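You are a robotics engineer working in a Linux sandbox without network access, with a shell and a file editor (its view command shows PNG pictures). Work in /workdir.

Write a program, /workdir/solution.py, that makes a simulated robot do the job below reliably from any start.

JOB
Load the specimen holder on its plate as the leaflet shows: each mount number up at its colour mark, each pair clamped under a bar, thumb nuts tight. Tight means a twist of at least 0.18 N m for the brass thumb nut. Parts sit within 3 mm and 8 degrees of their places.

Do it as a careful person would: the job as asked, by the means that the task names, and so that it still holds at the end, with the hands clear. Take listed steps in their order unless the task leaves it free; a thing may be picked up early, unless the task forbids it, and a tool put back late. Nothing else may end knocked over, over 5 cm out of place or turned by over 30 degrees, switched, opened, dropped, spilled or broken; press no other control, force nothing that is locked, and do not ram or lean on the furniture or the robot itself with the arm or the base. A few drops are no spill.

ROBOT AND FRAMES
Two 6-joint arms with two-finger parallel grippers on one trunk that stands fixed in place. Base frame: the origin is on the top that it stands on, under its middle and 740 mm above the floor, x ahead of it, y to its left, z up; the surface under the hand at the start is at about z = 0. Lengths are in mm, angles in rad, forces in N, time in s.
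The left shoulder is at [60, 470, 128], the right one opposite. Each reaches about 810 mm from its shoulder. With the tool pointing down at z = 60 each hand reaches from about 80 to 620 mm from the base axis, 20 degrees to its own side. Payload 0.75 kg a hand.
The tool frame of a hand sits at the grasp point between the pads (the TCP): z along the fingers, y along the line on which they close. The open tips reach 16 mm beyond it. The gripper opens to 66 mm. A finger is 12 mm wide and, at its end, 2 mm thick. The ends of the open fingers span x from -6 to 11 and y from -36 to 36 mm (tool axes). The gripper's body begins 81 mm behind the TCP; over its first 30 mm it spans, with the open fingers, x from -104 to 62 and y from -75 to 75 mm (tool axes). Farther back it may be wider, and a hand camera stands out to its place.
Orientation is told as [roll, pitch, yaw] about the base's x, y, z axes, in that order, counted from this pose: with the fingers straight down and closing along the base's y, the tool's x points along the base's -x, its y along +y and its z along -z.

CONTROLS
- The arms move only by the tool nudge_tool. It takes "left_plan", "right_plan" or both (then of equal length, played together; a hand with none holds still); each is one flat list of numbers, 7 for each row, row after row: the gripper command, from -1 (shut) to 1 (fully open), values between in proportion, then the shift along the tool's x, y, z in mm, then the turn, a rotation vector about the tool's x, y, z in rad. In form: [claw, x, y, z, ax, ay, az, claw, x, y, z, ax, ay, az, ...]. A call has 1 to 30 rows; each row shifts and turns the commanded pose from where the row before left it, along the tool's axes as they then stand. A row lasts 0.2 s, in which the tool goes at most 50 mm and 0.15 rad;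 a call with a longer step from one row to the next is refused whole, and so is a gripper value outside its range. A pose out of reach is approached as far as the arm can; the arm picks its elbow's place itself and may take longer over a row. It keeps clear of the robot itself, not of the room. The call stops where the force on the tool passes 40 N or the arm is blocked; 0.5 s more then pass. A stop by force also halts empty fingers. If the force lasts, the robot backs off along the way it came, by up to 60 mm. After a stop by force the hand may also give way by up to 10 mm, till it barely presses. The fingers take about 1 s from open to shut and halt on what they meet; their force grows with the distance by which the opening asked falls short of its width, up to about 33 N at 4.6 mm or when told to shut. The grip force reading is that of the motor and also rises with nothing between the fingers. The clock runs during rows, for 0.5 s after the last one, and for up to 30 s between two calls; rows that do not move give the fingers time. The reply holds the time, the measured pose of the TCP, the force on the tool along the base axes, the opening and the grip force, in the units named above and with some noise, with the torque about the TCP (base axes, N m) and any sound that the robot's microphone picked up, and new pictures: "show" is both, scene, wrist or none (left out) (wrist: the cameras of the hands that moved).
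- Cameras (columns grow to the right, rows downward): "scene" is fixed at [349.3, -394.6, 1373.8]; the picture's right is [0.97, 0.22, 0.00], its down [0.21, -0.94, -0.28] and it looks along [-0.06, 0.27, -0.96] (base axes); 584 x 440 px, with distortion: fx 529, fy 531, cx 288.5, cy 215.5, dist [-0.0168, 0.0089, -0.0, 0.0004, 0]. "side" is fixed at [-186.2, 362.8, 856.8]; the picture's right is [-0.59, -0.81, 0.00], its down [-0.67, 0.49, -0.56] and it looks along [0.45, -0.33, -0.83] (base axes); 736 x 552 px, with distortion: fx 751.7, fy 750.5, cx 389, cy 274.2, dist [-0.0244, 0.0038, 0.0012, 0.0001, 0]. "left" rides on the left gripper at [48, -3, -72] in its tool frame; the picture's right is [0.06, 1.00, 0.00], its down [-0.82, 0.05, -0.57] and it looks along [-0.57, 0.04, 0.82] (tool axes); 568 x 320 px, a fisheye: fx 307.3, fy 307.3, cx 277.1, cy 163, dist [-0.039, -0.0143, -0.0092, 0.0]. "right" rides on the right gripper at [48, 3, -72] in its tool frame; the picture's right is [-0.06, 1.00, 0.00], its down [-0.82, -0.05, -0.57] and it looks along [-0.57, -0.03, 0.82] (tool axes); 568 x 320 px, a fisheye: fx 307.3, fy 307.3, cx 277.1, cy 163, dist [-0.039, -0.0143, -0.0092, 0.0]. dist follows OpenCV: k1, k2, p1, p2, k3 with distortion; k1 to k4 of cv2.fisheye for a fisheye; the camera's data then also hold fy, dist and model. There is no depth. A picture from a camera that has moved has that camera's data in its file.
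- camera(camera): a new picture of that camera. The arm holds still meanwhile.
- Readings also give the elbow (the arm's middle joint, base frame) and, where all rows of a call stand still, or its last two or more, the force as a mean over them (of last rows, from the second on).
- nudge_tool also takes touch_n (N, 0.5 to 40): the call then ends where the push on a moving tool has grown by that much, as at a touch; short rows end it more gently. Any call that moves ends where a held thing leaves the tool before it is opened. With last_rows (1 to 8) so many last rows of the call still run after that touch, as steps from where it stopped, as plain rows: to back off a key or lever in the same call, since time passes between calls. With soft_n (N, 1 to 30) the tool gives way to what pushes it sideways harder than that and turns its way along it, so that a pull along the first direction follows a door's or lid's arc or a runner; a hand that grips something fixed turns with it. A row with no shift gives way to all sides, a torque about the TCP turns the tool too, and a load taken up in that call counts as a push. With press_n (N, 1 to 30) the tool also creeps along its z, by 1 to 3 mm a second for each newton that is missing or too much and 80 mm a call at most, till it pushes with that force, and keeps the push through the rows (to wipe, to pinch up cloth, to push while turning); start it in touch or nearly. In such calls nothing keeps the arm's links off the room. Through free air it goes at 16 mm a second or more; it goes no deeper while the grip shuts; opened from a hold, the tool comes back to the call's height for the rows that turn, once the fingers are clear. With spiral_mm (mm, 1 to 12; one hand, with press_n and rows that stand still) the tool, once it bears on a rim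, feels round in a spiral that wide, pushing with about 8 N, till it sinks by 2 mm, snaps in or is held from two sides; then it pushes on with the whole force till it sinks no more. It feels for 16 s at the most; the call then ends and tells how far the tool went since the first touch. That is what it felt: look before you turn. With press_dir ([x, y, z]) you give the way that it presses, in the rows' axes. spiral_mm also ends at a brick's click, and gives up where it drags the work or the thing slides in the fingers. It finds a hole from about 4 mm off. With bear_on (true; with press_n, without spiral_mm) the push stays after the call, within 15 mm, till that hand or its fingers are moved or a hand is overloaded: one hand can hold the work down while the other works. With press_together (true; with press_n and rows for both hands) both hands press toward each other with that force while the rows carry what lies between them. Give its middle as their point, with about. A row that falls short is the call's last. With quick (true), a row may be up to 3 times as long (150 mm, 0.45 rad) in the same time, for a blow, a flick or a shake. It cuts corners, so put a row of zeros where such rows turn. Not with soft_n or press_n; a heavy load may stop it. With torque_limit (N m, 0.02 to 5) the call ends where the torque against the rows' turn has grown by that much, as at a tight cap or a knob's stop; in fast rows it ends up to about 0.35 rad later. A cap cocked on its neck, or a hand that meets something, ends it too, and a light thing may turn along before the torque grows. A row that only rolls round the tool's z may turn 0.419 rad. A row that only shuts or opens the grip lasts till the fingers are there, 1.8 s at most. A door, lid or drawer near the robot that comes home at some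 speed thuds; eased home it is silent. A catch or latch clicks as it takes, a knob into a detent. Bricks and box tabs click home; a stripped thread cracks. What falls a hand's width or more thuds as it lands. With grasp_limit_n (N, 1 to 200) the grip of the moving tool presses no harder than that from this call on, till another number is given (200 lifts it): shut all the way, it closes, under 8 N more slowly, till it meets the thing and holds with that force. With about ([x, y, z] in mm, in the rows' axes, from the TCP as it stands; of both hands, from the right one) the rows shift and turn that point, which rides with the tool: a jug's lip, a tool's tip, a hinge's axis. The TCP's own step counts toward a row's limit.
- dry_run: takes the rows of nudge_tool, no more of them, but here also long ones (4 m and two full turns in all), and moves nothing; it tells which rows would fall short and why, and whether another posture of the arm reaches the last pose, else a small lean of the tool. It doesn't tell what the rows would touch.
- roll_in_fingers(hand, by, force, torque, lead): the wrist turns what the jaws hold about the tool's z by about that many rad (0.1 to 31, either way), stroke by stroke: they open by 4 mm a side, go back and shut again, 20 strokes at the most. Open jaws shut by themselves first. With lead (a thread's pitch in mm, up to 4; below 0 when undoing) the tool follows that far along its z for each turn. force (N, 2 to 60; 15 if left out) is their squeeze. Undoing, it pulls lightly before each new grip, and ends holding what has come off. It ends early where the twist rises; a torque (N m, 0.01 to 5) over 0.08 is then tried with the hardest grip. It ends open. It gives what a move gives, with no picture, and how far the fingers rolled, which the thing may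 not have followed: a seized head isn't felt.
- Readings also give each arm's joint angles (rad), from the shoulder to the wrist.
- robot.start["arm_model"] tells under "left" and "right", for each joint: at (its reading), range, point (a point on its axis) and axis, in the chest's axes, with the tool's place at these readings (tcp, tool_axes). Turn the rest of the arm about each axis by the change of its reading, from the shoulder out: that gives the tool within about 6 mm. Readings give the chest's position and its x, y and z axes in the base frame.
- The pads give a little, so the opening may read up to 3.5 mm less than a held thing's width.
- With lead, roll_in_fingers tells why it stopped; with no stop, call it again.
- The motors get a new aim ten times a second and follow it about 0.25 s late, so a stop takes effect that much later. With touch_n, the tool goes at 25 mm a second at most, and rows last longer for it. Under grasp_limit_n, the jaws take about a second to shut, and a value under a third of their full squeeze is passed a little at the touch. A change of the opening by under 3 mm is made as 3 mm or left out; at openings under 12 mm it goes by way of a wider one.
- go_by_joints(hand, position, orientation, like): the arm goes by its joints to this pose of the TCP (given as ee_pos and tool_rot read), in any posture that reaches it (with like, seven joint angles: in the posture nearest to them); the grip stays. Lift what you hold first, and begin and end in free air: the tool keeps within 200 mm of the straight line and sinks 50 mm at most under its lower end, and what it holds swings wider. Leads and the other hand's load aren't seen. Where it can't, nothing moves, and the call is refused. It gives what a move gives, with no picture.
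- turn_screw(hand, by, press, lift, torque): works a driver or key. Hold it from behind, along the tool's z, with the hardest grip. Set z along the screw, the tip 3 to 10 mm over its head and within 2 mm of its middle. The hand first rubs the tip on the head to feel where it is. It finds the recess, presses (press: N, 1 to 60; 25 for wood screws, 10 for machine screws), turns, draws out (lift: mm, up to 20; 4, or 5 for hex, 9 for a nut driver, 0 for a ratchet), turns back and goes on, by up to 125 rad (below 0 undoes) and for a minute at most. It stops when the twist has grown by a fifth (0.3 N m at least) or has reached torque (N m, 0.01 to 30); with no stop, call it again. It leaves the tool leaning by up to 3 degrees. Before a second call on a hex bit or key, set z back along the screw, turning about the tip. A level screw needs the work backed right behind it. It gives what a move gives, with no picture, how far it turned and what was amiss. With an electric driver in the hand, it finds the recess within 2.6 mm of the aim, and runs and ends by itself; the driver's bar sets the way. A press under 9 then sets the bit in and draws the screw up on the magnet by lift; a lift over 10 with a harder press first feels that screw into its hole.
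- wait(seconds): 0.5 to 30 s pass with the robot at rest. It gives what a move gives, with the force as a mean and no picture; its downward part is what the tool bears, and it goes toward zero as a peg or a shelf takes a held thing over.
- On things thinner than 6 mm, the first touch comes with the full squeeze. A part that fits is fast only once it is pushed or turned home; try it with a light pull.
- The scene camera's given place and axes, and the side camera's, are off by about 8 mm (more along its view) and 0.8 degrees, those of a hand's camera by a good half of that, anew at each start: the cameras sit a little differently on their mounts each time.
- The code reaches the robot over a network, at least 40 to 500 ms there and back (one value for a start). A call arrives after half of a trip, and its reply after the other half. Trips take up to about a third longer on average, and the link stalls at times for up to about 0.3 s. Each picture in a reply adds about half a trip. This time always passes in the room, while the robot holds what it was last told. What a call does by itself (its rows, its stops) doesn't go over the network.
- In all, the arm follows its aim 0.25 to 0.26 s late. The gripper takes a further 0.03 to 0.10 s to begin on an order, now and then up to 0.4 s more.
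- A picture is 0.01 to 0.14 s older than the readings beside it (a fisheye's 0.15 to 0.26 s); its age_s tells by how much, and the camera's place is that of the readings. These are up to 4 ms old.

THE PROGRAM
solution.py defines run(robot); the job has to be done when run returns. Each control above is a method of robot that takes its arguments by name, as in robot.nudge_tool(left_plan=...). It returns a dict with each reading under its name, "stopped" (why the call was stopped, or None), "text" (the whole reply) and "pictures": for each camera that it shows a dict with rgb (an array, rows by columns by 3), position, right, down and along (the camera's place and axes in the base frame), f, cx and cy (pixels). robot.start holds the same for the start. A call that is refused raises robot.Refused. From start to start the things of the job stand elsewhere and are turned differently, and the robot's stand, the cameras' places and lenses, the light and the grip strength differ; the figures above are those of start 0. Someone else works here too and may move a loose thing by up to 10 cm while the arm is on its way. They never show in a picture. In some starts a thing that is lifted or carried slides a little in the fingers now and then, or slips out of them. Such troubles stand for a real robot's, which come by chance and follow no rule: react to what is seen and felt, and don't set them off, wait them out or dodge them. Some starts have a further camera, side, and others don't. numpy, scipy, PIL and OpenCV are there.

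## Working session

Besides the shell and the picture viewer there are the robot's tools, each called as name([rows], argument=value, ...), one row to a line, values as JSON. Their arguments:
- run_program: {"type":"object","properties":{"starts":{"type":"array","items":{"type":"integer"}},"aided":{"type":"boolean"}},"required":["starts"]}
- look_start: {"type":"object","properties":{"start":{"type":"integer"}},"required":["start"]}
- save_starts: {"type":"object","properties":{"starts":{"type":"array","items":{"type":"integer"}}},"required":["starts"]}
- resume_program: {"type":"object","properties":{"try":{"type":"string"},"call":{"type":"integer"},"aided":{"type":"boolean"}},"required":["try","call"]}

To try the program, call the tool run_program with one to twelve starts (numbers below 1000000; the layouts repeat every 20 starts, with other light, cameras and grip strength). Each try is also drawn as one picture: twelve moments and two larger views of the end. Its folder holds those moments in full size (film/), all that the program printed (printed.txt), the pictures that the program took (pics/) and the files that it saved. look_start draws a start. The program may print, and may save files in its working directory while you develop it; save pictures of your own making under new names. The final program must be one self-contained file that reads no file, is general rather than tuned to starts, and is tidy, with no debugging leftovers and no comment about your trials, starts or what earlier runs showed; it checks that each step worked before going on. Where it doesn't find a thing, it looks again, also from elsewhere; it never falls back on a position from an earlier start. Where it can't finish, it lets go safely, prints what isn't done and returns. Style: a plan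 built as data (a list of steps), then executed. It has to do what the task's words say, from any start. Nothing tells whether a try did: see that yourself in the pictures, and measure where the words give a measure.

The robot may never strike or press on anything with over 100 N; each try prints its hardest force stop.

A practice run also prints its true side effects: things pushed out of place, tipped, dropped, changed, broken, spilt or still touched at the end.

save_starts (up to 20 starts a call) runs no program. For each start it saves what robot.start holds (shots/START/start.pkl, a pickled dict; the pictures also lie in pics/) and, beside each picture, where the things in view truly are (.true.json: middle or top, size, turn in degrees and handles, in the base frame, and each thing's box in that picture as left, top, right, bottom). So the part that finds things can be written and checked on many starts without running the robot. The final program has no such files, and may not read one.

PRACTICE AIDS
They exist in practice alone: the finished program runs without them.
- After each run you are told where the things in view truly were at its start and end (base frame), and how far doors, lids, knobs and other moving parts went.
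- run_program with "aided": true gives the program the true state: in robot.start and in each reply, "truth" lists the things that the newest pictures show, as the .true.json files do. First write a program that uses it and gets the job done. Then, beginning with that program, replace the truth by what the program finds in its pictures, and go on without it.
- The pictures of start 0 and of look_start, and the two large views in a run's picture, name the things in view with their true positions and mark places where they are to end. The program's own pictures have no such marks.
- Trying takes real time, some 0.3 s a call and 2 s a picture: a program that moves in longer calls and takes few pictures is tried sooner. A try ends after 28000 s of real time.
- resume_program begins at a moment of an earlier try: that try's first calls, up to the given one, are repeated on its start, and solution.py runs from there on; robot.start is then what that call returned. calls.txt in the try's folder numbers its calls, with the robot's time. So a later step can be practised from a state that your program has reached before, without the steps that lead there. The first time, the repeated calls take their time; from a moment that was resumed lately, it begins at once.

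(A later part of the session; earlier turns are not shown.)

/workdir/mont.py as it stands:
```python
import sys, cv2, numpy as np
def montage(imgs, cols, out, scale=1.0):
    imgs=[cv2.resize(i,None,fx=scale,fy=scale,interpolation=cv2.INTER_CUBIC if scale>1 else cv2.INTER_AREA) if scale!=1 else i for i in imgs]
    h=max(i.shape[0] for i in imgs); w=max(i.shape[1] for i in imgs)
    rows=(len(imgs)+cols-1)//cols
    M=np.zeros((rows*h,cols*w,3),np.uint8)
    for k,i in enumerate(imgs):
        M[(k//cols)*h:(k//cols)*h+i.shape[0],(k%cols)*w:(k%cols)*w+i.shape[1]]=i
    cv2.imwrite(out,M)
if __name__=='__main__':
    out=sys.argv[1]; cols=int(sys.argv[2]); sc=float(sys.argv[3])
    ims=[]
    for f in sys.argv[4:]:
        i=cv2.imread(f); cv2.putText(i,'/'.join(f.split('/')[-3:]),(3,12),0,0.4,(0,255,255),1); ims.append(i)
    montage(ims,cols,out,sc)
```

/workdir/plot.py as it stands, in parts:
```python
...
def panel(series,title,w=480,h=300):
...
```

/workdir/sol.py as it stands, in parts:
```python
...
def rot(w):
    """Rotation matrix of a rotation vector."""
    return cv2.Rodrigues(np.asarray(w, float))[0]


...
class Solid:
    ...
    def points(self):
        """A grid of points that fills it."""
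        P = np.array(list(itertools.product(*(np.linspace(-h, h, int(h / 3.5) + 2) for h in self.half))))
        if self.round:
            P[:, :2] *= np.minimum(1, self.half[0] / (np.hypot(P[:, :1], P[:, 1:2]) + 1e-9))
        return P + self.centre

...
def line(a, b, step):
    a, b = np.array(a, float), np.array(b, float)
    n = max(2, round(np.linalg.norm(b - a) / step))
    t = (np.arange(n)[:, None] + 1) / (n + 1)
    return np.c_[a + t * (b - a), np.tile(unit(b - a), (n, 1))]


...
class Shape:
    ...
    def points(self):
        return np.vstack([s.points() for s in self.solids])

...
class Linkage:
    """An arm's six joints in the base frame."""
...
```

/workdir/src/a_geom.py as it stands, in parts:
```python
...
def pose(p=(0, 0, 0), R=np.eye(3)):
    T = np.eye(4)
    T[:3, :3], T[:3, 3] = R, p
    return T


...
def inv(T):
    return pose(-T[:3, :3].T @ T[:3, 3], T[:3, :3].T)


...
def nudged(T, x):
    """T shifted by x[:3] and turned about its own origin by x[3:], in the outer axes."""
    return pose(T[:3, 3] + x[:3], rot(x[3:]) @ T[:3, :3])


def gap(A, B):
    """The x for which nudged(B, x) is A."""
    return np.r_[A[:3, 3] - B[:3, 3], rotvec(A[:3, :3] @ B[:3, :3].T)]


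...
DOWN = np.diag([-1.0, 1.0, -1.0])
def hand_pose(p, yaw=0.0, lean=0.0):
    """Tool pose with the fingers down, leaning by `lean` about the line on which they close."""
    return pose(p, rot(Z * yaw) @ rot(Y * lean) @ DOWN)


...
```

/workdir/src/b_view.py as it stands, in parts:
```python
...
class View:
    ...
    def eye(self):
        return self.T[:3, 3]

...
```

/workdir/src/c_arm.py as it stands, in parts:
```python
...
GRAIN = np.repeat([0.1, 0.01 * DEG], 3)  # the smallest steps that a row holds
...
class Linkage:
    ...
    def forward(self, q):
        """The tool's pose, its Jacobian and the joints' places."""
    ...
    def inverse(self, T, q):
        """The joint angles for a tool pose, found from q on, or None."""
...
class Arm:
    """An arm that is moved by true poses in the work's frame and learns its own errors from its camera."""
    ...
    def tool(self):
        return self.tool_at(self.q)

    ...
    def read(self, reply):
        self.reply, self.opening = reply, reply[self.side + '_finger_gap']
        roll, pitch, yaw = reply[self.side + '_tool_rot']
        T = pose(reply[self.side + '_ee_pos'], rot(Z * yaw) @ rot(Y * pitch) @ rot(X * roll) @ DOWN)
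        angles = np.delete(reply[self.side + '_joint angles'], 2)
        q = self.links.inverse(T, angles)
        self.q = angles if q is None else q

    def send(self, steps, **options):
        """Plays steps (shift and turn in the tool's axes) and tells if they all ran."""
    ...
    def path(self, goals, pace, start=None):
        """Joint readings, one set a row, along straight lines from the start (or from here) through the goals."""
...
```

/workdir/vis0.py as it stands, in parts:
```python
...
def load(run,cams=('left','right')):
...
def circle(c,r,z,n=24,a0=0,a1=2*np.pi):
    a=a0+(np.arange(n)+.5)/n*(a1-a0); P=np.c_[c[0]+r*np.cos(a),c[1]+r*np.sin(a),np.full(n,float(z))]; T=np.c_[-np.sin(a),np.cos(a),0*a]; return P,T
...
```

```bash
mkdir -p /workdir/exp && cd /workdir && cat > exp/fric.py <<'E'
import sys; sys.path.insert(0,'/workdir')
exec(open('/workdir/src/a_geom.py').read()); exec(open('/workdir/src/b_view.py').read()); exec(open('/workdir/src/c_arm.py').read())
import pickle
def run(robot):
    a=Arm(robot,'right'); L=a.links; st=dict(C=pose(L.tool[:3,3],DOWN)); out=[]
    def go(cs,tag,**o):
        steps=[]
        for c in cs:
            G=L.forward(c)[0]; way=gap(G,st['C'])
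            for left in range(int(max(np.linalg.norm(way[:3])/40,np.linalg.norm(way[3:])/0.12))+1,0,-1):
                s=gap(inv(st['C'])@G,np.eye(4))/left; s=np.round(s/GRAIN)*GRAIN; steps.append(s); st['C']=st['C']@nudged(np.eye(4),s)
        a.send(steps,**o); r=a.reply
        out.append((tag,L.inverse(st['C'],a.q),a.q.copy(),np.r_[r['right_ft_force'],r['right_torque']],r['clock'],r['stopped']))
    c0=L.inverse(hand_pose((320,-35,130),0.6),L.at)
    go([c0,c0],'to')
    for i in range(4): go([c0],'dwell')
    amp=np.array([8,36,22,14,14,14])*1e-3
    for t in np.r_[np.arange(0,1,1/16),np.arange(1,-1,-1/16),np.arange(-1,1,1/16),np.arange(1,0,-1/16)]:
        go([c0+t*amp],'tri')
    rng=np.random.default_rng(0)
    for k in range(8):
        d=rng.choice([-1,1],6)*amp*1.3
        go([c0+d]*2,'away'); go([c0+d*0.75,c0+d*0.5,c0+d*.25,c0],'back')
        for i in range(2): go([c0],'dwell')
        amp2=np.array([4,22,12,7,7,7])*1e-3
        go([c0+amp2*(1-i/14)*(-1)**i for i in range(14) for _ in (0,1)]+[c0],'dither')
        go([c0],'dwell')
    for k in range(8):
        d=rng.choice([-1,1],6)*amp*1.3
        go([c0+d]*2,'away'); go([c0+d*0.75,c0+d*0.5,c0+d*.25,c0],'back')
        amp2=np.array([4,22,12,7,7,7])*1e-3*1.3
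        go([c0+amp2*(1-i/14)*(-1)**i for i in range(14)]+[c0],'dither2')
    pickle.dump((robot.start['arm_model'],robot.start['right_ee_pos'],out),open('fric.pkl','wb'))
E
cp solution.py solution_prev.py; cp exp/fric.py solution.py
```

```text
(no output)
```

run_program(starts=[0,1,3])

```text
start 0: the program ran to its end; ended at 229 s after 173 calls; force stops 0; side effects: none; picture: runs/010_start0/film.png
truly, at the start (base frame, mm): six-place holder disc middle [320.0, 160.0, 41.0], turned -90.0 degrees; red bolt section mount middle [254.0, -186.0, 23.0], turned -54.0 degrees; red bolt section mount middle [424.0, -277.0, 23.0], turned 18.0 degrees; mount clamp bar middle [265.0, 300.0, 25.0], turned -90.0 degrees; green bolt section mount middle [357.0, -225.0, 23.0], turned -34.0 degrees; green bolt section mount middle [248.0, -335.0, 23.0], turned -45.0 degrees; mount clamp bar middle [320.0, 300.0, 25.0], turned -90.0 degrees; black bolt section mount middle [380.0, -165.0, 23.0], turned 109.0 degrees; black bolt section mount middle [270.0, -235.0, 23.0], turned -90.0 degrees; mount clamp bar middle [375.0, 300.0, 25.0], turned -90.0 degrees; brass thumb nut middle [231.0, -418.0, 20.0], turned -14.0 degrees; brass thumb nut middle [320.0, -365.0, 20.0], turned -90.0 degrees; brass thumb nut middle [419.0, -410.0, 20.0], turned -91.0 degrees; loading plate middle [320.0, -35.0, 26.0], turned -90.0 degrees; specimen holder work board middle [310.0, -35.0, 10.0], turned -90.0 degrees; specimen holder leaflet middle [545.0, -35.0, 133.0], turned -90.0 degrees
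truly, at the end (base frame, mm): six-place holder disc middle [320.0, 160.0, 41.0], turned -90.0 degrees; red bolt section mount middle [254.0, -186.0, 23.0], turned -54.0 degrees; red bolt section mount middle [424.0, -277.0, 23.0], turned 18.0 degrees; mount clamp bar middle [265.0, 300.0, 25.0], turned -90.0 degrees; green bolt section mount middle [357.0, -225.0, 23.0], turned -34.0 degrees; green bolt section mount middle [248.0, -335.0, 23.0], turned -45.0 degrees; mount clamp bar middle [320.0, 300.0, 25.0], turned -90.0 degrees; black bolt section mount middle [380.0, -165.0, 23.0], turned 109.0 degrees; black bolt section mount middle [270.0, -235.0, 23.0], turned -90.0 degrees; mount clamp bar middle [375.0, 300.0, 25.0], turned -90.0 degrees; brass thumb nut middle [231.0, -418.0, 20.0], turned -14.0 degrees; brass thumb nut middle [320.0, -365.0, 20.0], turned -90.0 degrees; brass thumb nut middle [419.0, -410.0, 20.0], turned -91.0 degrees; loading plate middle [320.0, -35.0, 26.0], turned -90.0 degrees; specimen holder work board middle [310.0, -35.0, 10.0], turned -90.0 degrees; specimen holder leaflet middle [545.0, -35.0, 133.0], turned -90.0 degrees

start 1: the program ran to its end; ended at 241 s after 173 calls; force stops 0; side effects: none; picture: runs/010_start1/film.png
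truly, at the start (base frame, mm): six-place holder disc middle [320.0, 260.0, 41.0], turned -90.0 degrees; red bolt section mount middle [301.0, -57.0, 23.0], turned -46.0 degrees; red bolt section mount middle [363.0, -214.0, 23.0], turned 38.0 degrees; mount clamp bar middle [265.0, 400.0, 25.0], turned -90.0 degrees; green bolt section mount middle [360.0, -135.0, 23.0], turned -90.0 degrees; green bolt section mount middle [251.0, -192.0, 23.0], turned 7.0 degrees; mount clamp bar middle [320.0, 400.0, 25.0], turned -90.0 degrees; black bolt section mount middle [366.0, -86.0, 23.0], turned -108.0 degrees; black bolt section mount middle [270.0, -135.0, 23.0], turned -90.0 degrees; mount clamp bar middle [375.0, 400.0, 25.0], turned -90.0 degrees; brass thumb nut middle [260.0, -265.0, 20.0], turned -90.0 degrees; brass thumb nut middle [337.0, -284.0, 20.0], turned -55.0 degrees; brass thumb nut middle [426.0, -271.0, 20.0], turned 126.0 degrees; orange cloth middle [279.0, -432.0, 22.0], its own corners [[346.0, -405.0, 17.0], [326.0, -517.0, 22.0], [333.0, -461.0, 52.0], [242.0, -346.0, 1.0]], 22% lying open
truly, at the end (base frame, mm): six-place holder disc middle [320.0, 260.0, 41.0], turned -90.0 degrees; red bolt section mount middle [301.0, -57.0, 23.0], turned -46.0 degrees; red bolt section mount middle [363.0, -214.0, 23.0], turned 38.0 degrees; mount clamp bar middle [265.0, 400.0, 25.0], turned -90.0 degrees; green bolt section mount middle [360.0, -135.0, 23.0], turned -90.0 degrees; green bolt section mount middle [251.0, -192.0, 23.0], turned 7.0 degrees; mount clamp bar middle [320.0, 400.0, 25.0], turned -90.0 degrees; black bolt section mount middle [366.0, -86.0, 23.0], turned -108.0 degrees; black bolt section mount middle [270.0, -135.0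, 23.0], turned -90.0 degrees; mount clamp bar middle [375.0, 400.0, 25.0], turned -90.0 degrees; brass thumb nut middle [260.0, -265.0, 20.0], turned -90.0 degrees; brass thumb nut middle [337.0, -284.0, 20.0], turned -55.0 degrees; brass thumb nut middle [426.0, -271.0, 20.0], turned 126.0 degrees; loading plate middle [320.0, 65.0, 26.0], turned -90.0 degrees; specimen holder work board middle [310.0, 65.0, 10.0], turned -90.0 degrees; specimen holder leaflet middle [545.0, 65.0, 133.0], turned -90.0 degrees

start 3: the program ran to its end; ended at 231 s after 173 calls; force stops 0; side effects: none; picture: runs/010_start3/film.png
truly, at the start (base frame, mm): six-place holder disc middle [320.0, 160.0, 41.0], turned -90.0 degrees; red bolt section mount middle [264.0, -168.0, 23.0], turned -166.0 degrees; red bolt section mount middle [427.0, -307.0, 23.0], turned 118.0 degrees; mount clamp bar middle [265.0, 300.0, 25.0], turned -90.0 degrees; green bolt section mount middle [359.0, -206.0, 23.0], turned 12.0 degrees; green bolt section mount middle [305.0, -309.0, 23.0], turned -115.0 degrees; mount clamp bar middle [320.0, 300.0, 25.0], turned -90.0 degrees; black bolt section mount middle [366.0, -157.0, 23.0], turned -7.0 degrees; black bolt section mount middle [296.0, -226.0, 23.0], turned -77.0 degrees; mount clamp bar middle [375.0, 300.0, 25.0], turned -90.0 degrees; brass thumb nut middle [214.0, -372.0, 20.0], turned -61.0 degrees; brass thumb nut middle [336.0, -393.0, 20.0], turned 100.0 degrees; brass thumb nut middle [409.0, -448.0, 13.0], turned -2.0 degrees; loading plate middle [320.0, -35.0, 26.0], turned -90.0 degrees; specimen holder work board middle [310.0, -35.0, 10.0], turned -90.0 degrees; specimen holder leaflet middle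 [545.0, -35.0, 133.0], turned -90.0 degrees
truly, at the end (base frame, mm): six-place holder disc middle [320.0, 160.0, 41.0], turned -90.0 degrees; red bolt section mount middle [264.0, -168.0, 23.0], turned -166.0 degrees; red bolt section mount middle [427.0, -307.0, 23.0], turned 118.0 degrees; mount clamp bar middle [265.0, 300.0, 25.0], turned -90.0 degrees; green bolt section mount middle [359.0, -206.0, 23.0], turned 12.0 degrees; green bolt section mount middle [305.0, -309.0, 23.0], turned -115.0 degrees; mount clamp bar middle [320.0, 300.0, 25.0], turned -90.0 degrees; black bolt section mount middle [366.0, -157.0, 23.0], turned -7.0 degrees; black bolt section mount middle [296.0, -226.0, 23.0], turned -77.0 degrees; mount clamp bar middle [375.0, 300.0, 25.0], turned -90.0 degrees; brass thumb nut middle [214.0, -372.0, 20.0], turned -61.0 degrees; brass thumb nut middle [336.0, -393.0, 20.0], turned 100.0 degrees; brass thumb nut middle [409.0, -448.0, 13.0], turned -2.0 degrees; loading plate middle [320.0, -35.0, 26.0], turned -90.0 degrees; specimen holder work board middle [310.0, -35.0, 10.0], turned -90.0 degrees; specimen holder leaflet middle [545.0, -35.0, 133.0], turned -90.0 degrees
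```

```bash
cd /workdir && cat plot.py; cat > exp/fa.py <<'E'
import sys; sys.path.insert(0,'/workdir')
from u1 import *
np.set_printoptions(formatter={'float':lambda x:'%6.1f'%x})
im=np.full((3*330,6*300,3),255,np.uint8)
for row,s in enumerate((0,1,3)):
    m,p,out=pickle.load(open(f'runs/010_start{s}/fric.pkl','rb'))
    c0=out[0][1]
    T=[o for o in out if o[0]=='tri']
    for j in range(6):
        x=np.array([o[1][j]-c0[j] for o in T])*1e3; y=np.array([o[2][j]-c0[j] for o in T])*1e3
        S=130/np.abs(x).max()/1.2
        P=np.c_[150+300*j+x*S,165+330*row-y*S].astype(np.int32)
        cv2.line(im,(300*j+20,165+330*row+130),(300*j+280,165+330*row-130),(200,200,200),1)
        cv2.polylines(im,[P],False,(255,0,0),1,cv2.LINE_AA)
        for q in P: cv2.circle(im,tuple(map(int,q)),2,(0,0,255),-1)
        cv2.putText(im,f'j{j+1} +-{np.abs(x).max():.0f}',(300*j+5,330*row+20),0,.6,(0,0,0))
    print(s,c0)
    for tag in('back','dither','dither2'):
        D=np.array([o[2]-o[1] for o in out if o[0]==tag])*1e3
        print(tag,'mean',D.mean(0),'sd',D.std(0))
    if s==0:
      for o in out:
        if o[0]!='tri': print('%8s'%o[0],(o[1]-c0)*1e3,(o[2]-o[1])*1e3,o[3][:3],o[3][3:]*100,o[4])
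cv2.imwrite('v/m.png',im)
E
python exp/fa.py
```

```text
import cv2,numpy as np
COL=[(200,0,0),(0,0,220),(0,150,0),(0,140,220),(180,0,180),(100,100,0)]
def panel(series,title,w=480,h=300):
    im=np.full((h,w,3),255,np.uint8)
    X=np.concatenate([np.asarray(a,float) for a,b in series]);Y=np.concatenate([np.asarray(b,float) for a,b in series])
    x0,x1,y0,y1=X.min(),X.max()+1e-9,Y.min(),Y.max()+1e-9
    for k,(a,b) in enumerate(series):
        P=np.c_[40+(np.asarray(a)-x0)/(x1-x0)*(w-50),h-20-(np.asarray(b)-y0)/(y1-y0)*(h-45)].astype(np.int32)
        cv2.polylines(im,[P],False,COL[k%6],1,cv2.LINE_AA)
        for p in P: cv2.circle(im,tuple(int(v) for v in p),2,COL[k%6],-1)
    for t,p in((title,(60,14)),('%.3g'%y1,(0,28)),('%.3g'%y0,(0,h-20)),('%.3g'%x0,(40,h-4)),('%.3g'%x1,(w-45,h-4))): cv2.putText(im,t,p,0,0.42,(0,0,0),1,cv2.LINE_AA)
    return im
0 [   1.0    0.6    1.1    0.0    1.5    0.4]
back mean [   0.3   18.8  -14.5    2.1   23.9   -3.3] sd [   2.3   15.7    8.7    3.0    4.3    2.1]
dither mean [  -0.3   13.7  -13.5    2.1   23.3   -3.8] sd [   1.2    3.2    4.8    2.1    2.6    1.7]
dither2 mean [  -0.0   18.0  -11.3    1.9   20.2   -4.0] sd [   0.5    2.6    5.1    1.2    4.0    1.5]
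      to [   0.0    0.0    0.0    0.0    0.0    0.0] [   3.4    8.6   -7.1    1.5   23.1    1.2] [   1.7    2.5    0.4] [  -6.0   -1.0    0.0] 2.0
   dwell [  -0.0    0.0   -0.0    0.0    0.0    0.0] [   3.4    8.6   -7.4    1.5   23.4    1.2] [   0.9    2.7   -0.5] [  -7.0    0.0   -1.0] 2.9
   dwell [  -0.0    0.0   -0.0    0.0    0.0   -0.0] [   3.3    8.2   -6.8    1.5   23.2    1.1] [   0.6    2.8    0.0] [  -4.0    1.0    0.0] 3.7
   dwell [  -0.0    0.0   -0.0    0.0    0.0   -0.0] [   3.3    8.2   -6.8    1.5   23.2    1.1] [   1.1    1.4    0.2] [  -5.0    1.0    0.0] 4.6
   dwell [  -0.0    0.0   -0.0    0.0    0.0   -0.0] [   3.3    8.2   -7.0    1.5   23.5    1.1] [   1.0    1.6    0.8] [  -5.0    2.0   -2.0] 5.4
    away [  10.5   46.5   29.2  -18.3  -18.5  -18.0] [  -0.9    0.1  -18.5    2.1   23.9    0.3] [   1.4    1.1    1.1] [  -5.0    7.0    1.0] 89.0
    back [   0.0   -0.1    0.1    0.1   -0.1    0.1] [   1.7   33.3   -8.9    1.8   21.0   -5.9] [  -0.2    0.4   -2.8] [   7.0   -8.0    2.0] 90.5
   dwell [   0.0   -0.1    0.1    0.1   -0.1    0.1] [   1.4   33.7  -12.4    1.8   24.0   -6.1] [   0.7    0.7   -2.2] [   6.0  -10.0    5.0] 91.3
   dwell [   0.0   -0.1    0.1    0.1   -0.1    0.1] [   1.4   34.1  -14.4    1.8   25.6   -6.2] [  -0.2   -0.4   -2.1] [   6.0   -8.0    0.0] 92.2
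  dither [   0.1   -0.2    0.4    0.1   -0.3    0.1] [   0.1   10.5  -20.9    5.8   23.2   -2.3] [   1.5    2.2    1.8] [  -7.0    9.0   -1.0] 98.6
   dwell [   0.1   -0.2    0.4    0.1   -0.3    0.1] [  -0.0   10.2  -20.0    5.8   22.6   -2.4] [   1.5    2.5    1.4] [  -9.0    6.0   -2.0] 99.5
    away [ -10.2  -46.9  -28.6   18.2   18.3   18.4] [   4.1   31.2  -18.6   -4.0   30.0   -5.8] [  -0.4    0.9   -2.7] [   3.0   -5.0   -3.0] 100.5
    back [   0.2   -0.1    0.1    0.1   -0.0    0.3] [  -2.9   -3.2  -15.3    4.7   21.8   -2.2] [   0.9    1.0    1.5] [ -10.0    8.0    3.0] 102.0
   dwell [   0.2   -0.1    0.1    0.1   -0.0    0.3] [  -2.6   -2.0  -16.0    4.7   23.5   -1.9] [   0.3    0.1    2.0] [  -4.0    7.0   -1.0] 102.8
   dwell [   0.2   -0.1    0.1    0.1   -0.0    0.3] [  -3.1   -2.8  -13.7    4.7   22.0   -2.4] [   1.3    0.1    1.5] [  -7.0    6.0   -2.0] 103.7
  dither [   0.2   -0.2    0.4    0.1   -0.3    0.3] [   1.1   10.7   -8.3    1.7   25.4   -1.1] [   0.7    0.1    0.3] [  -4.0    0.0    0.0] 110.1
   dwell [   0.2   -0.2    0.4    0.1   -0.3    0.3] [   1.0   10.8   -8.9    1.7   25.9   -1.3] [  -0.4   -0.2    0.1] [  -7.0    5.0   -2.0] 111.0
    away [  10.4   46.7   28.7   18.2   18.1   18.2] [  -1.6  -11.1   -9.2   -4.0   20.9   -3.8] [   0.8    0.1    1.5] [   6.0   -7.0   -2.0] 112.0
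    back [   0.2   -0.1    0.2   -0.1   -0.1    0.3] [   2.3   24.5   -1.6    3.0   24.1   -2.3] [   1.1    1.0   -1.6] [  -4.0    7.0    4.0] 113.5
   dwell [   0.2   -0.1    0.3    0.1   -0.2    0.3] [   2.2   22.9   -2.0    2.0   22.2   -2.4] [  -0.5   -0.3   -0.8] [   3.0    3.0    0.0] 114.3
   dwell [   0.2   -0.1    0.3    0.1   -0.2    0.3] [   2.5   22.2   -2.1    1.2   21.2   -1.9] [  -0.8    1.2   -1.7] [   4.0    1.0    0.0] 115.2
  dither [   0.1    0.1   -0.3    0.1    0.2    0.2] [  -0.7   19.4  -16.1    4.2   27.8   -2.2] [  -1.0   -2.2   -1.6] [   2.0    1.0    1.0] 121.7
   dwell [   0.2    0.2   -0.4   -0.1    0.3    0.3] [  -0.5   19.2  -16.6    3.6   26.5   -1.9] [   0.5    2.0    0.3] [  -8.0    7.0   -1.0] 122.5
    away [  10.4   46.8  -28.5   18.3   18.1  -18.1] [  -1.8   -0.7   -9.8   -1.9   23.6    0.6] [  -3.1   -4.3   -1.0] [  10.0   -7.0    0.0] 123.6
    back [   0.2   -0.0    0.1   -0.1    0.0    0.3] [   2.7   27.5  -24.2    4.7   28.5   -4.8] [   3.1    4.2   -0.2] [  -3.0    8.0    1.0] 125.0
   dwell [   0.2   -0.0    0.1   -0.1    0.0    0.3] [   2.0   26.8  -23.3    6.5   27.5   -5.6] [   2.1    3.7   -0.2] [   0.0    2.0   -5.0] 125.9
   dwell [   0.2   -0.0    0.1   -0.1    0.0    0.3] [   1.9   26.3  -23.2    6.5   27.9   -5.7] [   2.6    4.3   -0.6] [   1.0    6.0   -1.0] 126.7
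  dither [   0.2    0.2   -0.2   -0.1    0.1    0.3] [  -2.8   14.1  -10.3    1.0   19.8   -5.0] [   1.8    2.3    0.6] [  -9.0    6.0    3.0] 133.2
   dwell [   0.2    0.2   -0.2   -0.1    0.1    0.3] [  -2.5   13.7   -9.6    0.6   18.7   -4.7] [   2.2    0.5    1.1] [  -9.0    5.0   -2.0] 134.0
    away [ -10.2   46.6   28.9  -18.2   18.0   18.5] [   5.4    4.2  -30.1    2.5   28.7   -1.3] [   0.0   -0.4    1.5] [   9.0   -6.0   -1.0] 135.1
    back [   0.2   -0.0    0.1   -0.1   -0.1    0.4] [  -3.1   33.6  -14.9    2.2   30.9    2.3] [   0.2    0.7   -2.0] [   0.0   -1.0    2.0] 136.6
   dwell [   0.2   -0.0    0.1   -0.1   -0.1    0.4] [  -2.5   32.7  -15.7    2.1   30.4   -2.1] [   1.7    1.3   -1.3] [  -6.0   -1.0    0.0] 137.4
   dwell [   0.2   -0.0    0.1   -0.1   -0.1    0.4] [  -2.6   31.2  -14.6    2.1   28.6   -2.1] [   1.5    1.5   -1.3] [ -11.0   -1.0    2.0] 138.3
  dither [   0.3   -0.2    0.2   -0.1    0.1    0.4] [   0.3   17.3  -14.0    2.7   24.1   -4.1] [   0.0    0.9   -0.3] [  -7.0    3.0   -1.0] 144.7
   dwell [   0.3   -0.2    0.2   -0.1    0.1    0.4] [   0.2   17.8  -15.3    2.6   24.8   -6.1] [   0.8   -0.7   -0.3] [  -4.0   -1.0    1.0] 145.6
    away [  10.6  -46.9  -28.2   18.2  -18.5   18.4] [  -0.9   33.6  -14.6    0.9   33.4   -4.9] [   0.2   -0.1   -2.2] [  -1.0   -1.0    4.0] 146.6
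    back [   0.2   -0.1    0.4   -0.1   -0.2    0.4] [   1.6    5.8  -33.6    4.6   25.7   -4.7] [  -0.2    0.3    0.9] [   9.0   -5.0   -4.0] 148.1
   dwell [   0.2   -0.1    0.4   -0.1   -0.2    0.4] [   1.7    7.0  -34.4    3.6   27.9   -4.6] [   1.5    0.4    0.8] [   6.0   -6.0    2.0] 148.9
   dwell [   0.2   -0.1    0.4   -0.1   -0.2    0.4] [   1.6    6.7  -33.2    3.6   27.0   -4.7] [   1.2    0.1    0.9] [   7.0   -2.0    0.0] 149.8
  dither [   0.2    0.1   -0.2   -0.1    0.2    0.3] [   0.9   15.7  -11.3    1.3   22.5   -5.4] [   0.3    1.0   -0.7] [   6.0   -3.0    0.0] 156.2
   dwell [   0.2    0.1   -0.2   -0.1    0.2    0.3] [   0.9   15.7  -11.6    1.3   22.8   -5.4] [  -0.5   -0.1    0.0] [   1.0   -2.0   -1.0] 157.1
    away [ -10.3  -46.8  -28.7  -18.2  -18.1  -18.0] [   0.7   35.2  -20.9    3.4   32.5   -6.1] [  -0.4    0.5   -1.2] [  -3.0    4.0   -1.0] 158.1
    back [   0.1   -0.1    0.0    0.1    0.1    0.2] [  -0.9   -4.8  -15.4   -4.0   16.5   -4.7] [   0.4    0.3    0.8] [   8.0   -6.0    2.0] 159.5
   dwell [   0.1   -0.1    0.0    0.1    0.1    0.2] [  -1.0   -4.6  -14.8   -3.6   16.6   -4.8] [  -0.8    0.8   -0.1] [   8.0  -12.0    3.0] 160.4
   dwell [   0.1   -0.1    0.0    0.1    0.1    0.2] [  -0.7   -4.5  -14.2   -4.5   16.4   -4.5] [  -0.7    0.0    1.2] [   8.0   -6.0    3.0] 161.2
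  dither [   0.1   -0.2    0.3    0.1   -0.1    0.2] [   0.4   11.5   -7.4   -1.4   19.5   -6.7] [   1.7    3.2    0.5] [ -10.0    8.0   -1.0] 167.7
   dwell [   0.1   -0.2    0.3    0.1   -0.1    0.2] [   0.3   11.2   -6.7   -1.4   19.2   -6.8] [   1.5    2.7   -0.1] [  -5.0    6.0    1.0] 168.5
    away [ -10.3  -47.1  -28.1   18.2   18.0   18.4] [   3.7   22.6   -2.0   -3.1   23.9   -6.4] [   0.1   -0.8   -1.8] [   4.0   -5.0   -1.0] 169.6
    back [   0.0   -0.2    0.5    0.1   -0.3    0.1] [  -1.7   -2.7  -17.6    0.3   21.2   -1.8] [   0.9    1.1    2.3] [  -8.0   10.0   -2.0] 171.0
   dwell [   0.0   -0.2    0.5    0.1   -0.3    0.1] [  -1.7   -2.6  -16.7    0.3   20.3   -1.8] [   0.9    1.0    2.0] [  -6.0    8.0    0.0] 171.8
   dwell [   0.0   -0.2    0.5    0.1   -0.3    0.1] [  -1.9   -3.0  -15.5    0.3   19.4   -1.9] [   0.2    0.7    1.5] [  -9.0    7.0   -5.0] 172.7
  dither [  -0.0   -0.0   -0.0    0.1    0.0    0.1] [  -1.5   10.7  -19.7    1.2   23.8   -3.6] [  -0.4   -0.6   -0.1] [   0.0    4.0   -2.0] 179.1
   dwell [  -0.0   -0.0   -0.0    0.1    0.0    0.1] [  -1.3   10.5  -19.4    1.2   23.7   -3.4] [  -0.6   -0.7   -0.4] [  -3.0    5.0   -1.0] 180.0
    away [ -10.2   46.5   29.1  -18.3  -18.5   18.4] [   3.7    1.2  -23.0   -0.3   27.8   -3.2] [   0.9    0.8    1.6] [ -13.0    8.0    2.0] 181.0
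    back [   0.1   -0.2    0.3    0.1   -0.2    0.2] [  -2.9   32.3  -11.4    0.1   22.9   -4.3] [   0.4    1.0   -2.4] [   3.0   -9.0    0.0] 182.4
 dither2 [   0.0   -0.2    0.3    0.1   -0.1    0.1] [   0.1   17.6  -14.6    1.7   24.9   -2.1] [   2.3    2.7    0.5] [  -9.0    3.0    0.0] 186.1
    away [  10.6   46.7  -28.6   18.2   18.3   18.3] [  -3.1    2.3   -9.1    0.6   25.7   -5.1] [  -2.3   -5.4   -1.7] [   5.0   -4.0   -1.0] 187.1
    back [   0.1    0.1   -0.1    0.1   -0.1    0.2] [   1.4   31.0  -26.0    5.1   27.8   -1.1] [   2.9    6.6    0.8] [  -6.0    5.0   -1.0] 188.6
 dither2 [   0.1   -0.1    0.1    0.1    0.0    0.2] [   0.6   17.3  -13.7    3.1   20.3   -5.7] [   3.2    3.9    0.5] [  -9.0    7.0    4.0] 192.2
    away [  10.5   46.6   29.0  -18.1   18.0  -18.1] [  -1.8   -7.4   -1.7   -1.4    5.8   -2.3] [   0.0    0.9    0.6] [  10.0    0.0   -2.0] 193.3
    back [   0.1   -0.2    0.4    0.1   -0.2    0.1] [   2.6   33.0   -8.8   -0.1   26.4   -3.9] [  -0.1    0.5   -1.9] [ -13.0    0.0   -1.0] 194.7
 dither2 [   0.0   -0.1    0.2    0.1   -0.1    0.0] [  -0.3   21.9  -18.7    1.7   22.4   -4.5] [   2.7    5.9    0.3] [ -10.0    3.0   -1.0] 198.4
    away [  10.5   46.9   28.6   18.2  -18.3  -18.1] [  -3.0   -0.2  -19.3   -1.4   26.0   -4.4] [   0.4    0.1    1.3] [ -10.0    4.0   -1.0] 199.4
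    back [   0.1    0.0    0.1    0.1   -0.1    0.1] [   3.2   29.7   -6.0    3.8   18.5   -3.4] [   0.7    0.9   -2.2] [   6.0   -3.0    0.0] 200.9
 dither2 [   0.1   -0.2    0.5    0.1   -0.3    0.1] [   0.6   19.4   -5.1    2.4   15.3   -6.7] [   1.7    3.4   -0.6] [   6.0    0.0    1.0] 204.5
    away [ -10.2  -46.8   28.7   18.2  -18.2   18.5] [   0.1   22.8  -17.8   -0.2   27.3   -5.6] [   2.5    5.3    1.5] [ -10.0    0.0    0.0] 205.6
    back [   0.2   -0.1    0.4    0.1   -0.3    0.2] [  -1.5    1.1   -7.9    4.8   22.2   -3.8] [  -2.8   -4.5   -0.5] [   7.0   -3.0    2.0] 207.0
 dither2 [   0.1   -0.1   -0.0    0.1    0.1    0.1] [   0.0   13.6  -13.8   -0.8   20.3   -3.0] [   1.0    1.3   -0.1] [   1.0   -3.0    1.0] 210.7
    away [  10.5  -47.0   28.8   18.2  -18.2  -18.1] [  -2.8   24.9  -14.9   -3.3   25.4   -0.1] [   4.0    5.7    1.2] [ -11.0    0.0   -2.0] 211.7
    back [   0.2   -0.2    0.3    0.1   -0.1    0.2] [   2.8   -2.6   -1.6    5.8   16.9   -4.5] [  -2.9   -4.1   -1.4] [   8.0    1.0    2.0] 213.2
 dither2 [   0.1   -0.2    0.3    0.1   -0.1    0.1] [  -0.9   15.6   -2.5    3.4   16.1   -3.2] [  -0.5   -1.5   -1.3] [   4.0   -1.0    1.0] 216.8
    away [  10.5   46.5   29.0  -18.1   18.1  -18.0] [  -4.6    5.0  -26.2    3.4   21.3   -1.9] [   0.1   -0.9    0.8] [   6.0   -2.0    0.0] 217.9
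    back [   0.1   -0.3    0.4    0.0   -0.1    0.1] [   2.4   33.3  -15.6    0.4   29.3   -6.9] [   0.2    1.1   -2.6] [  -1.0    0.0   -1.0] 219.4
 dither2 [   0.2    0.0   -0.1    0.0    0.0    0.1] [  -0.2   21.3  -13.8    2.4   26.6   -2.5] [  -0.2   -0.8   -1.9] [   6.0   -7.0    2.0] 223.1
    away [ -10.2   46.8  -28.5  -18.3   18.1   18.4] [   0.9   -5.8   -0.3    2.5   18.1   -6.3] [  -1.9   -4.6   -1.3] [   5.0   -1.0   -1.0] 224.1
    back [   0.2   -0.1    0.3    0.0   -0.2    0.2] [  -2.6   28.5  -23.1   -4.3   28.6   -1.5] [   3.6    5.8    0.7] [  -8.0    0.0   -1.0] 225.6
 dither2 [   0.1   -0.0    0.1    0.0   -0.1    0.1] [  -0.5   17.2   -8.4    1.3   15.9   -4.6] [   1.2    4.6    1.6] [  -5.0    4.0    2.0] 229.2
1 [   1.0    0.6    1.1    0.0    1.5    0.4]
back mean [   1.7   20.5    1.8   -0.5   11.7   -4.0] sd [   2.4   15.6    8.7    2.9    3.6    4.2]
dither mean [   2.4   14.6    0.6   -0.9   11.2   -1.3] sd [   0.6    2.0    2.6    1.2    3.2    1.8]
dither2 mean [   2.0   19.0    0.1   -1.7   12.2   -3.4] sd [   0.5    2.7    2.5    1.0    2.3    1.1]
3 [   1.0    0.6    1.1    0.0    1.5    0.4]
back mean [   0.5   16.6  -12.6    0.8   24.4   -2.9] sd [   2.7   16.1    7.0    3.2    5.0    1.8]
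dither mean [   0.0   11.3  -13.0    0.1   24.7   -2.9] sd [   1.3    5.6    4.0    1.1    4.6    1.9]
dither2 mean [   0.2   13.6   -9.3    0.2   24.0   -2.2] sd [   1.0    2.5    5.5    1.5    3.3    1.8]
```

View /workdir/v/m.png

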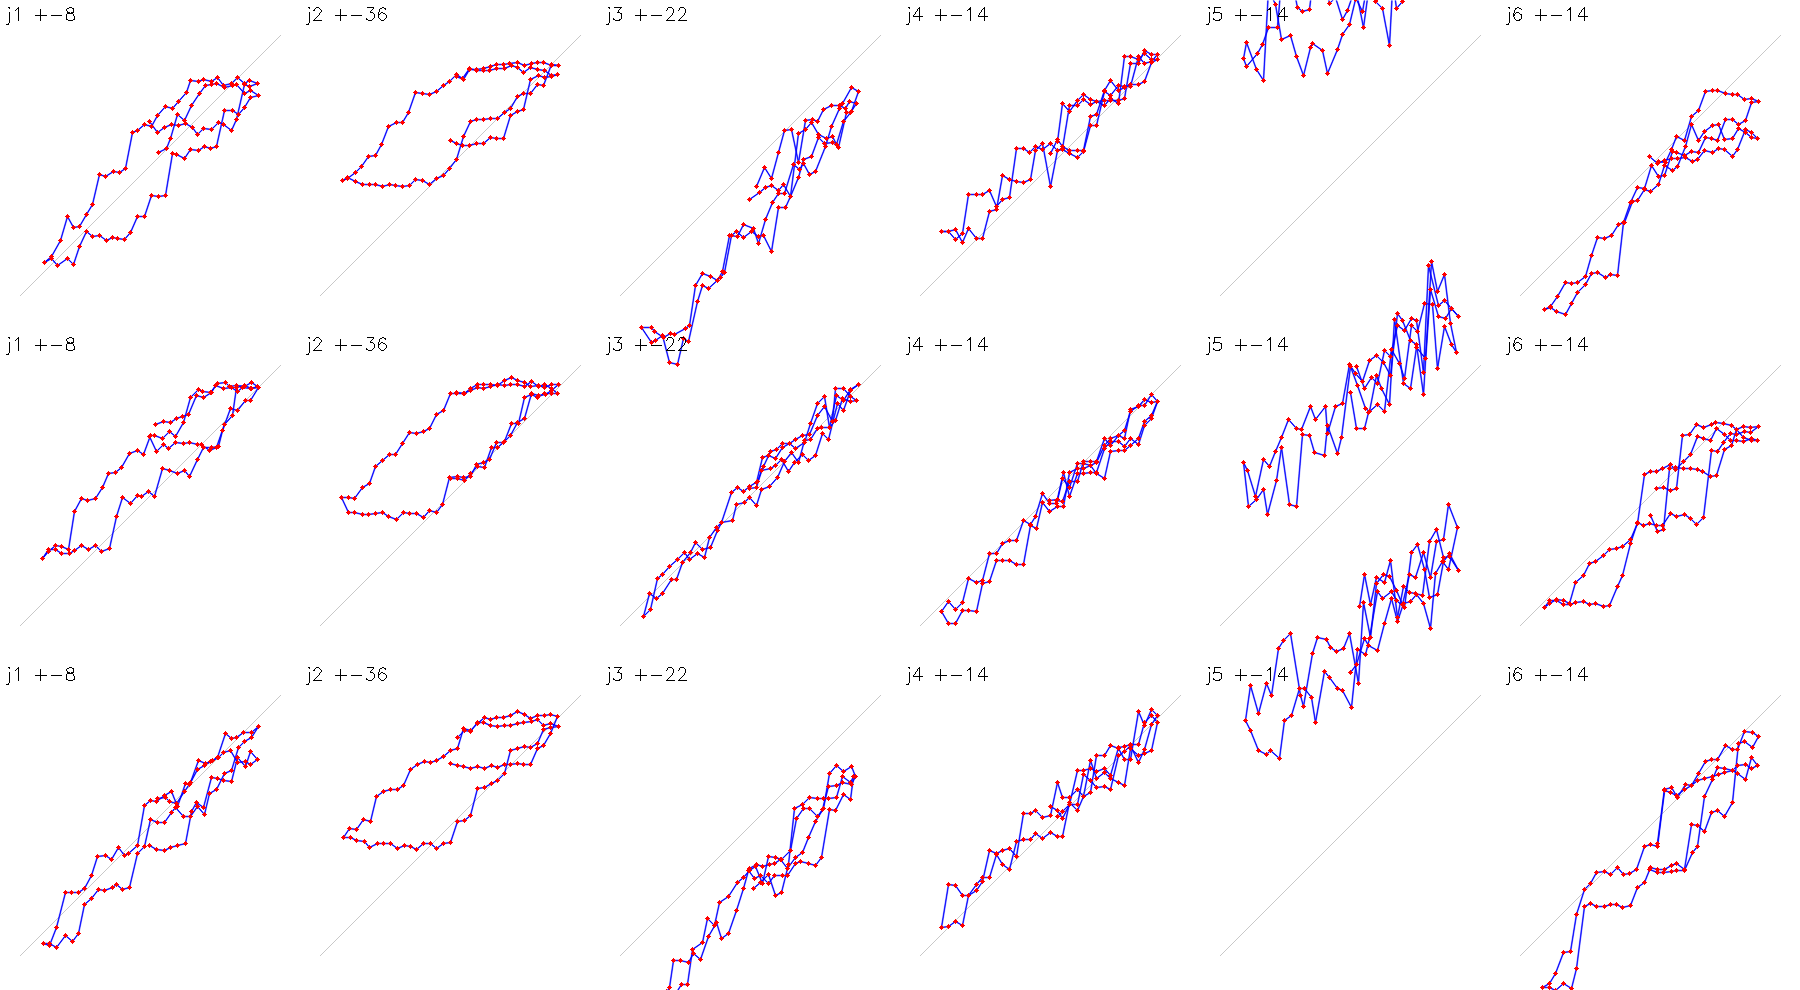

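```bash
cd /workdir && cat > exp/fb.py <<'E'
import sys; sys.path.insert(0,'/workdir')
from u1 import *
from plot import panel
np.set_printoptions(formatter={'float':lambda x:'%6.1f'%x})
rows=[]
for row,s in enumerate((0,1,3)):
    m,p,out=pickle.load(open(f'runs/010_start{s}/fric.pkl','rb'))
    L=Linkage({'arm_model':m,'right_ee_pos':p},'right')
    c0=out[0][1]; T0=L.forward(c0)[0]; b=np.arctan2(*(T0[:3,3]-L.points[1])[1::-1]); R=rot(Z*b)
    T=[o for o in out if o[0]=='tri']; n=np.arange(len(T))
    D=np.array([o[2]-o[1] for o in T])*1e3; D-=D.mean(0)
    G=np.array([gap(L.forward(o[2])[0],L.forward(o[1])[0]) for o in T]); G=np.c_[G[:,:3]@R,G[:,3:]@R*1e3]; G-=G.mean(0)
    F=np.array([L.forward(o[2])[1].T@np.r_[o[3][:3]*1e-3,o[3][3:]] for o in T])
    rows.append(np.hstack([panel([(n,D[:,j]) for j in(1,2,4)],'q-c j2 j3 j5',600),panel([(n,G[:,j]) for j in(0,1,2)],'rad tan z',600),panel([(n,F[:,j]) for j in(1,2,4)],'tau j2 j3 j5',600)]))
    print(np.round(np.corrcoef(np.c_[D,F].T)[:6,6:].diagonal()*100))
    A=[o for o in out]; D=np.array([o[2]-o[1] for o in A])*1e3;F=np.array([L.forward(o[2])[1].T@np.r_[o[3][:3]*1e-3,o[3][3:]] for o in A])
    print('Nm/rad',[round(np.polyfit(D[:,j],F[:,j],1)[0]*1e3,1) for j in range(6)], np.round(np.corrcoef(np.c_[D,F].T)[:6,6:].diagonal()*100))
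cv2.imwrite('v/m.png',np.vstack(rows))
E
python exp/fb.py
```

```text
[   6.0   56.0   16.0   23.0    5.0   -7.0]
Nm/rad [17.4, 27.2, 33.6, 4.7, -2.5, -0.1] [  14.0   60.0   29.0   10.0   -2.0   -1.0]
[   4.0   71.0   -1.0    6.0   20.0    9.0]
Nm/rad [6.5, 28.1, 55.0, 12.4, 6.0, 0.8] [   5.0   67.0   37.0   24.0    4.0   12.0]
[   8.0   62.0   22.0    4.0   13.0   14.0]
Nm/rad [-4.4, 24.8, 53.9, 8.2, 2.8, 0.3] [  -3.0   58.0   37.0   16.0    2.0    4.0]
```

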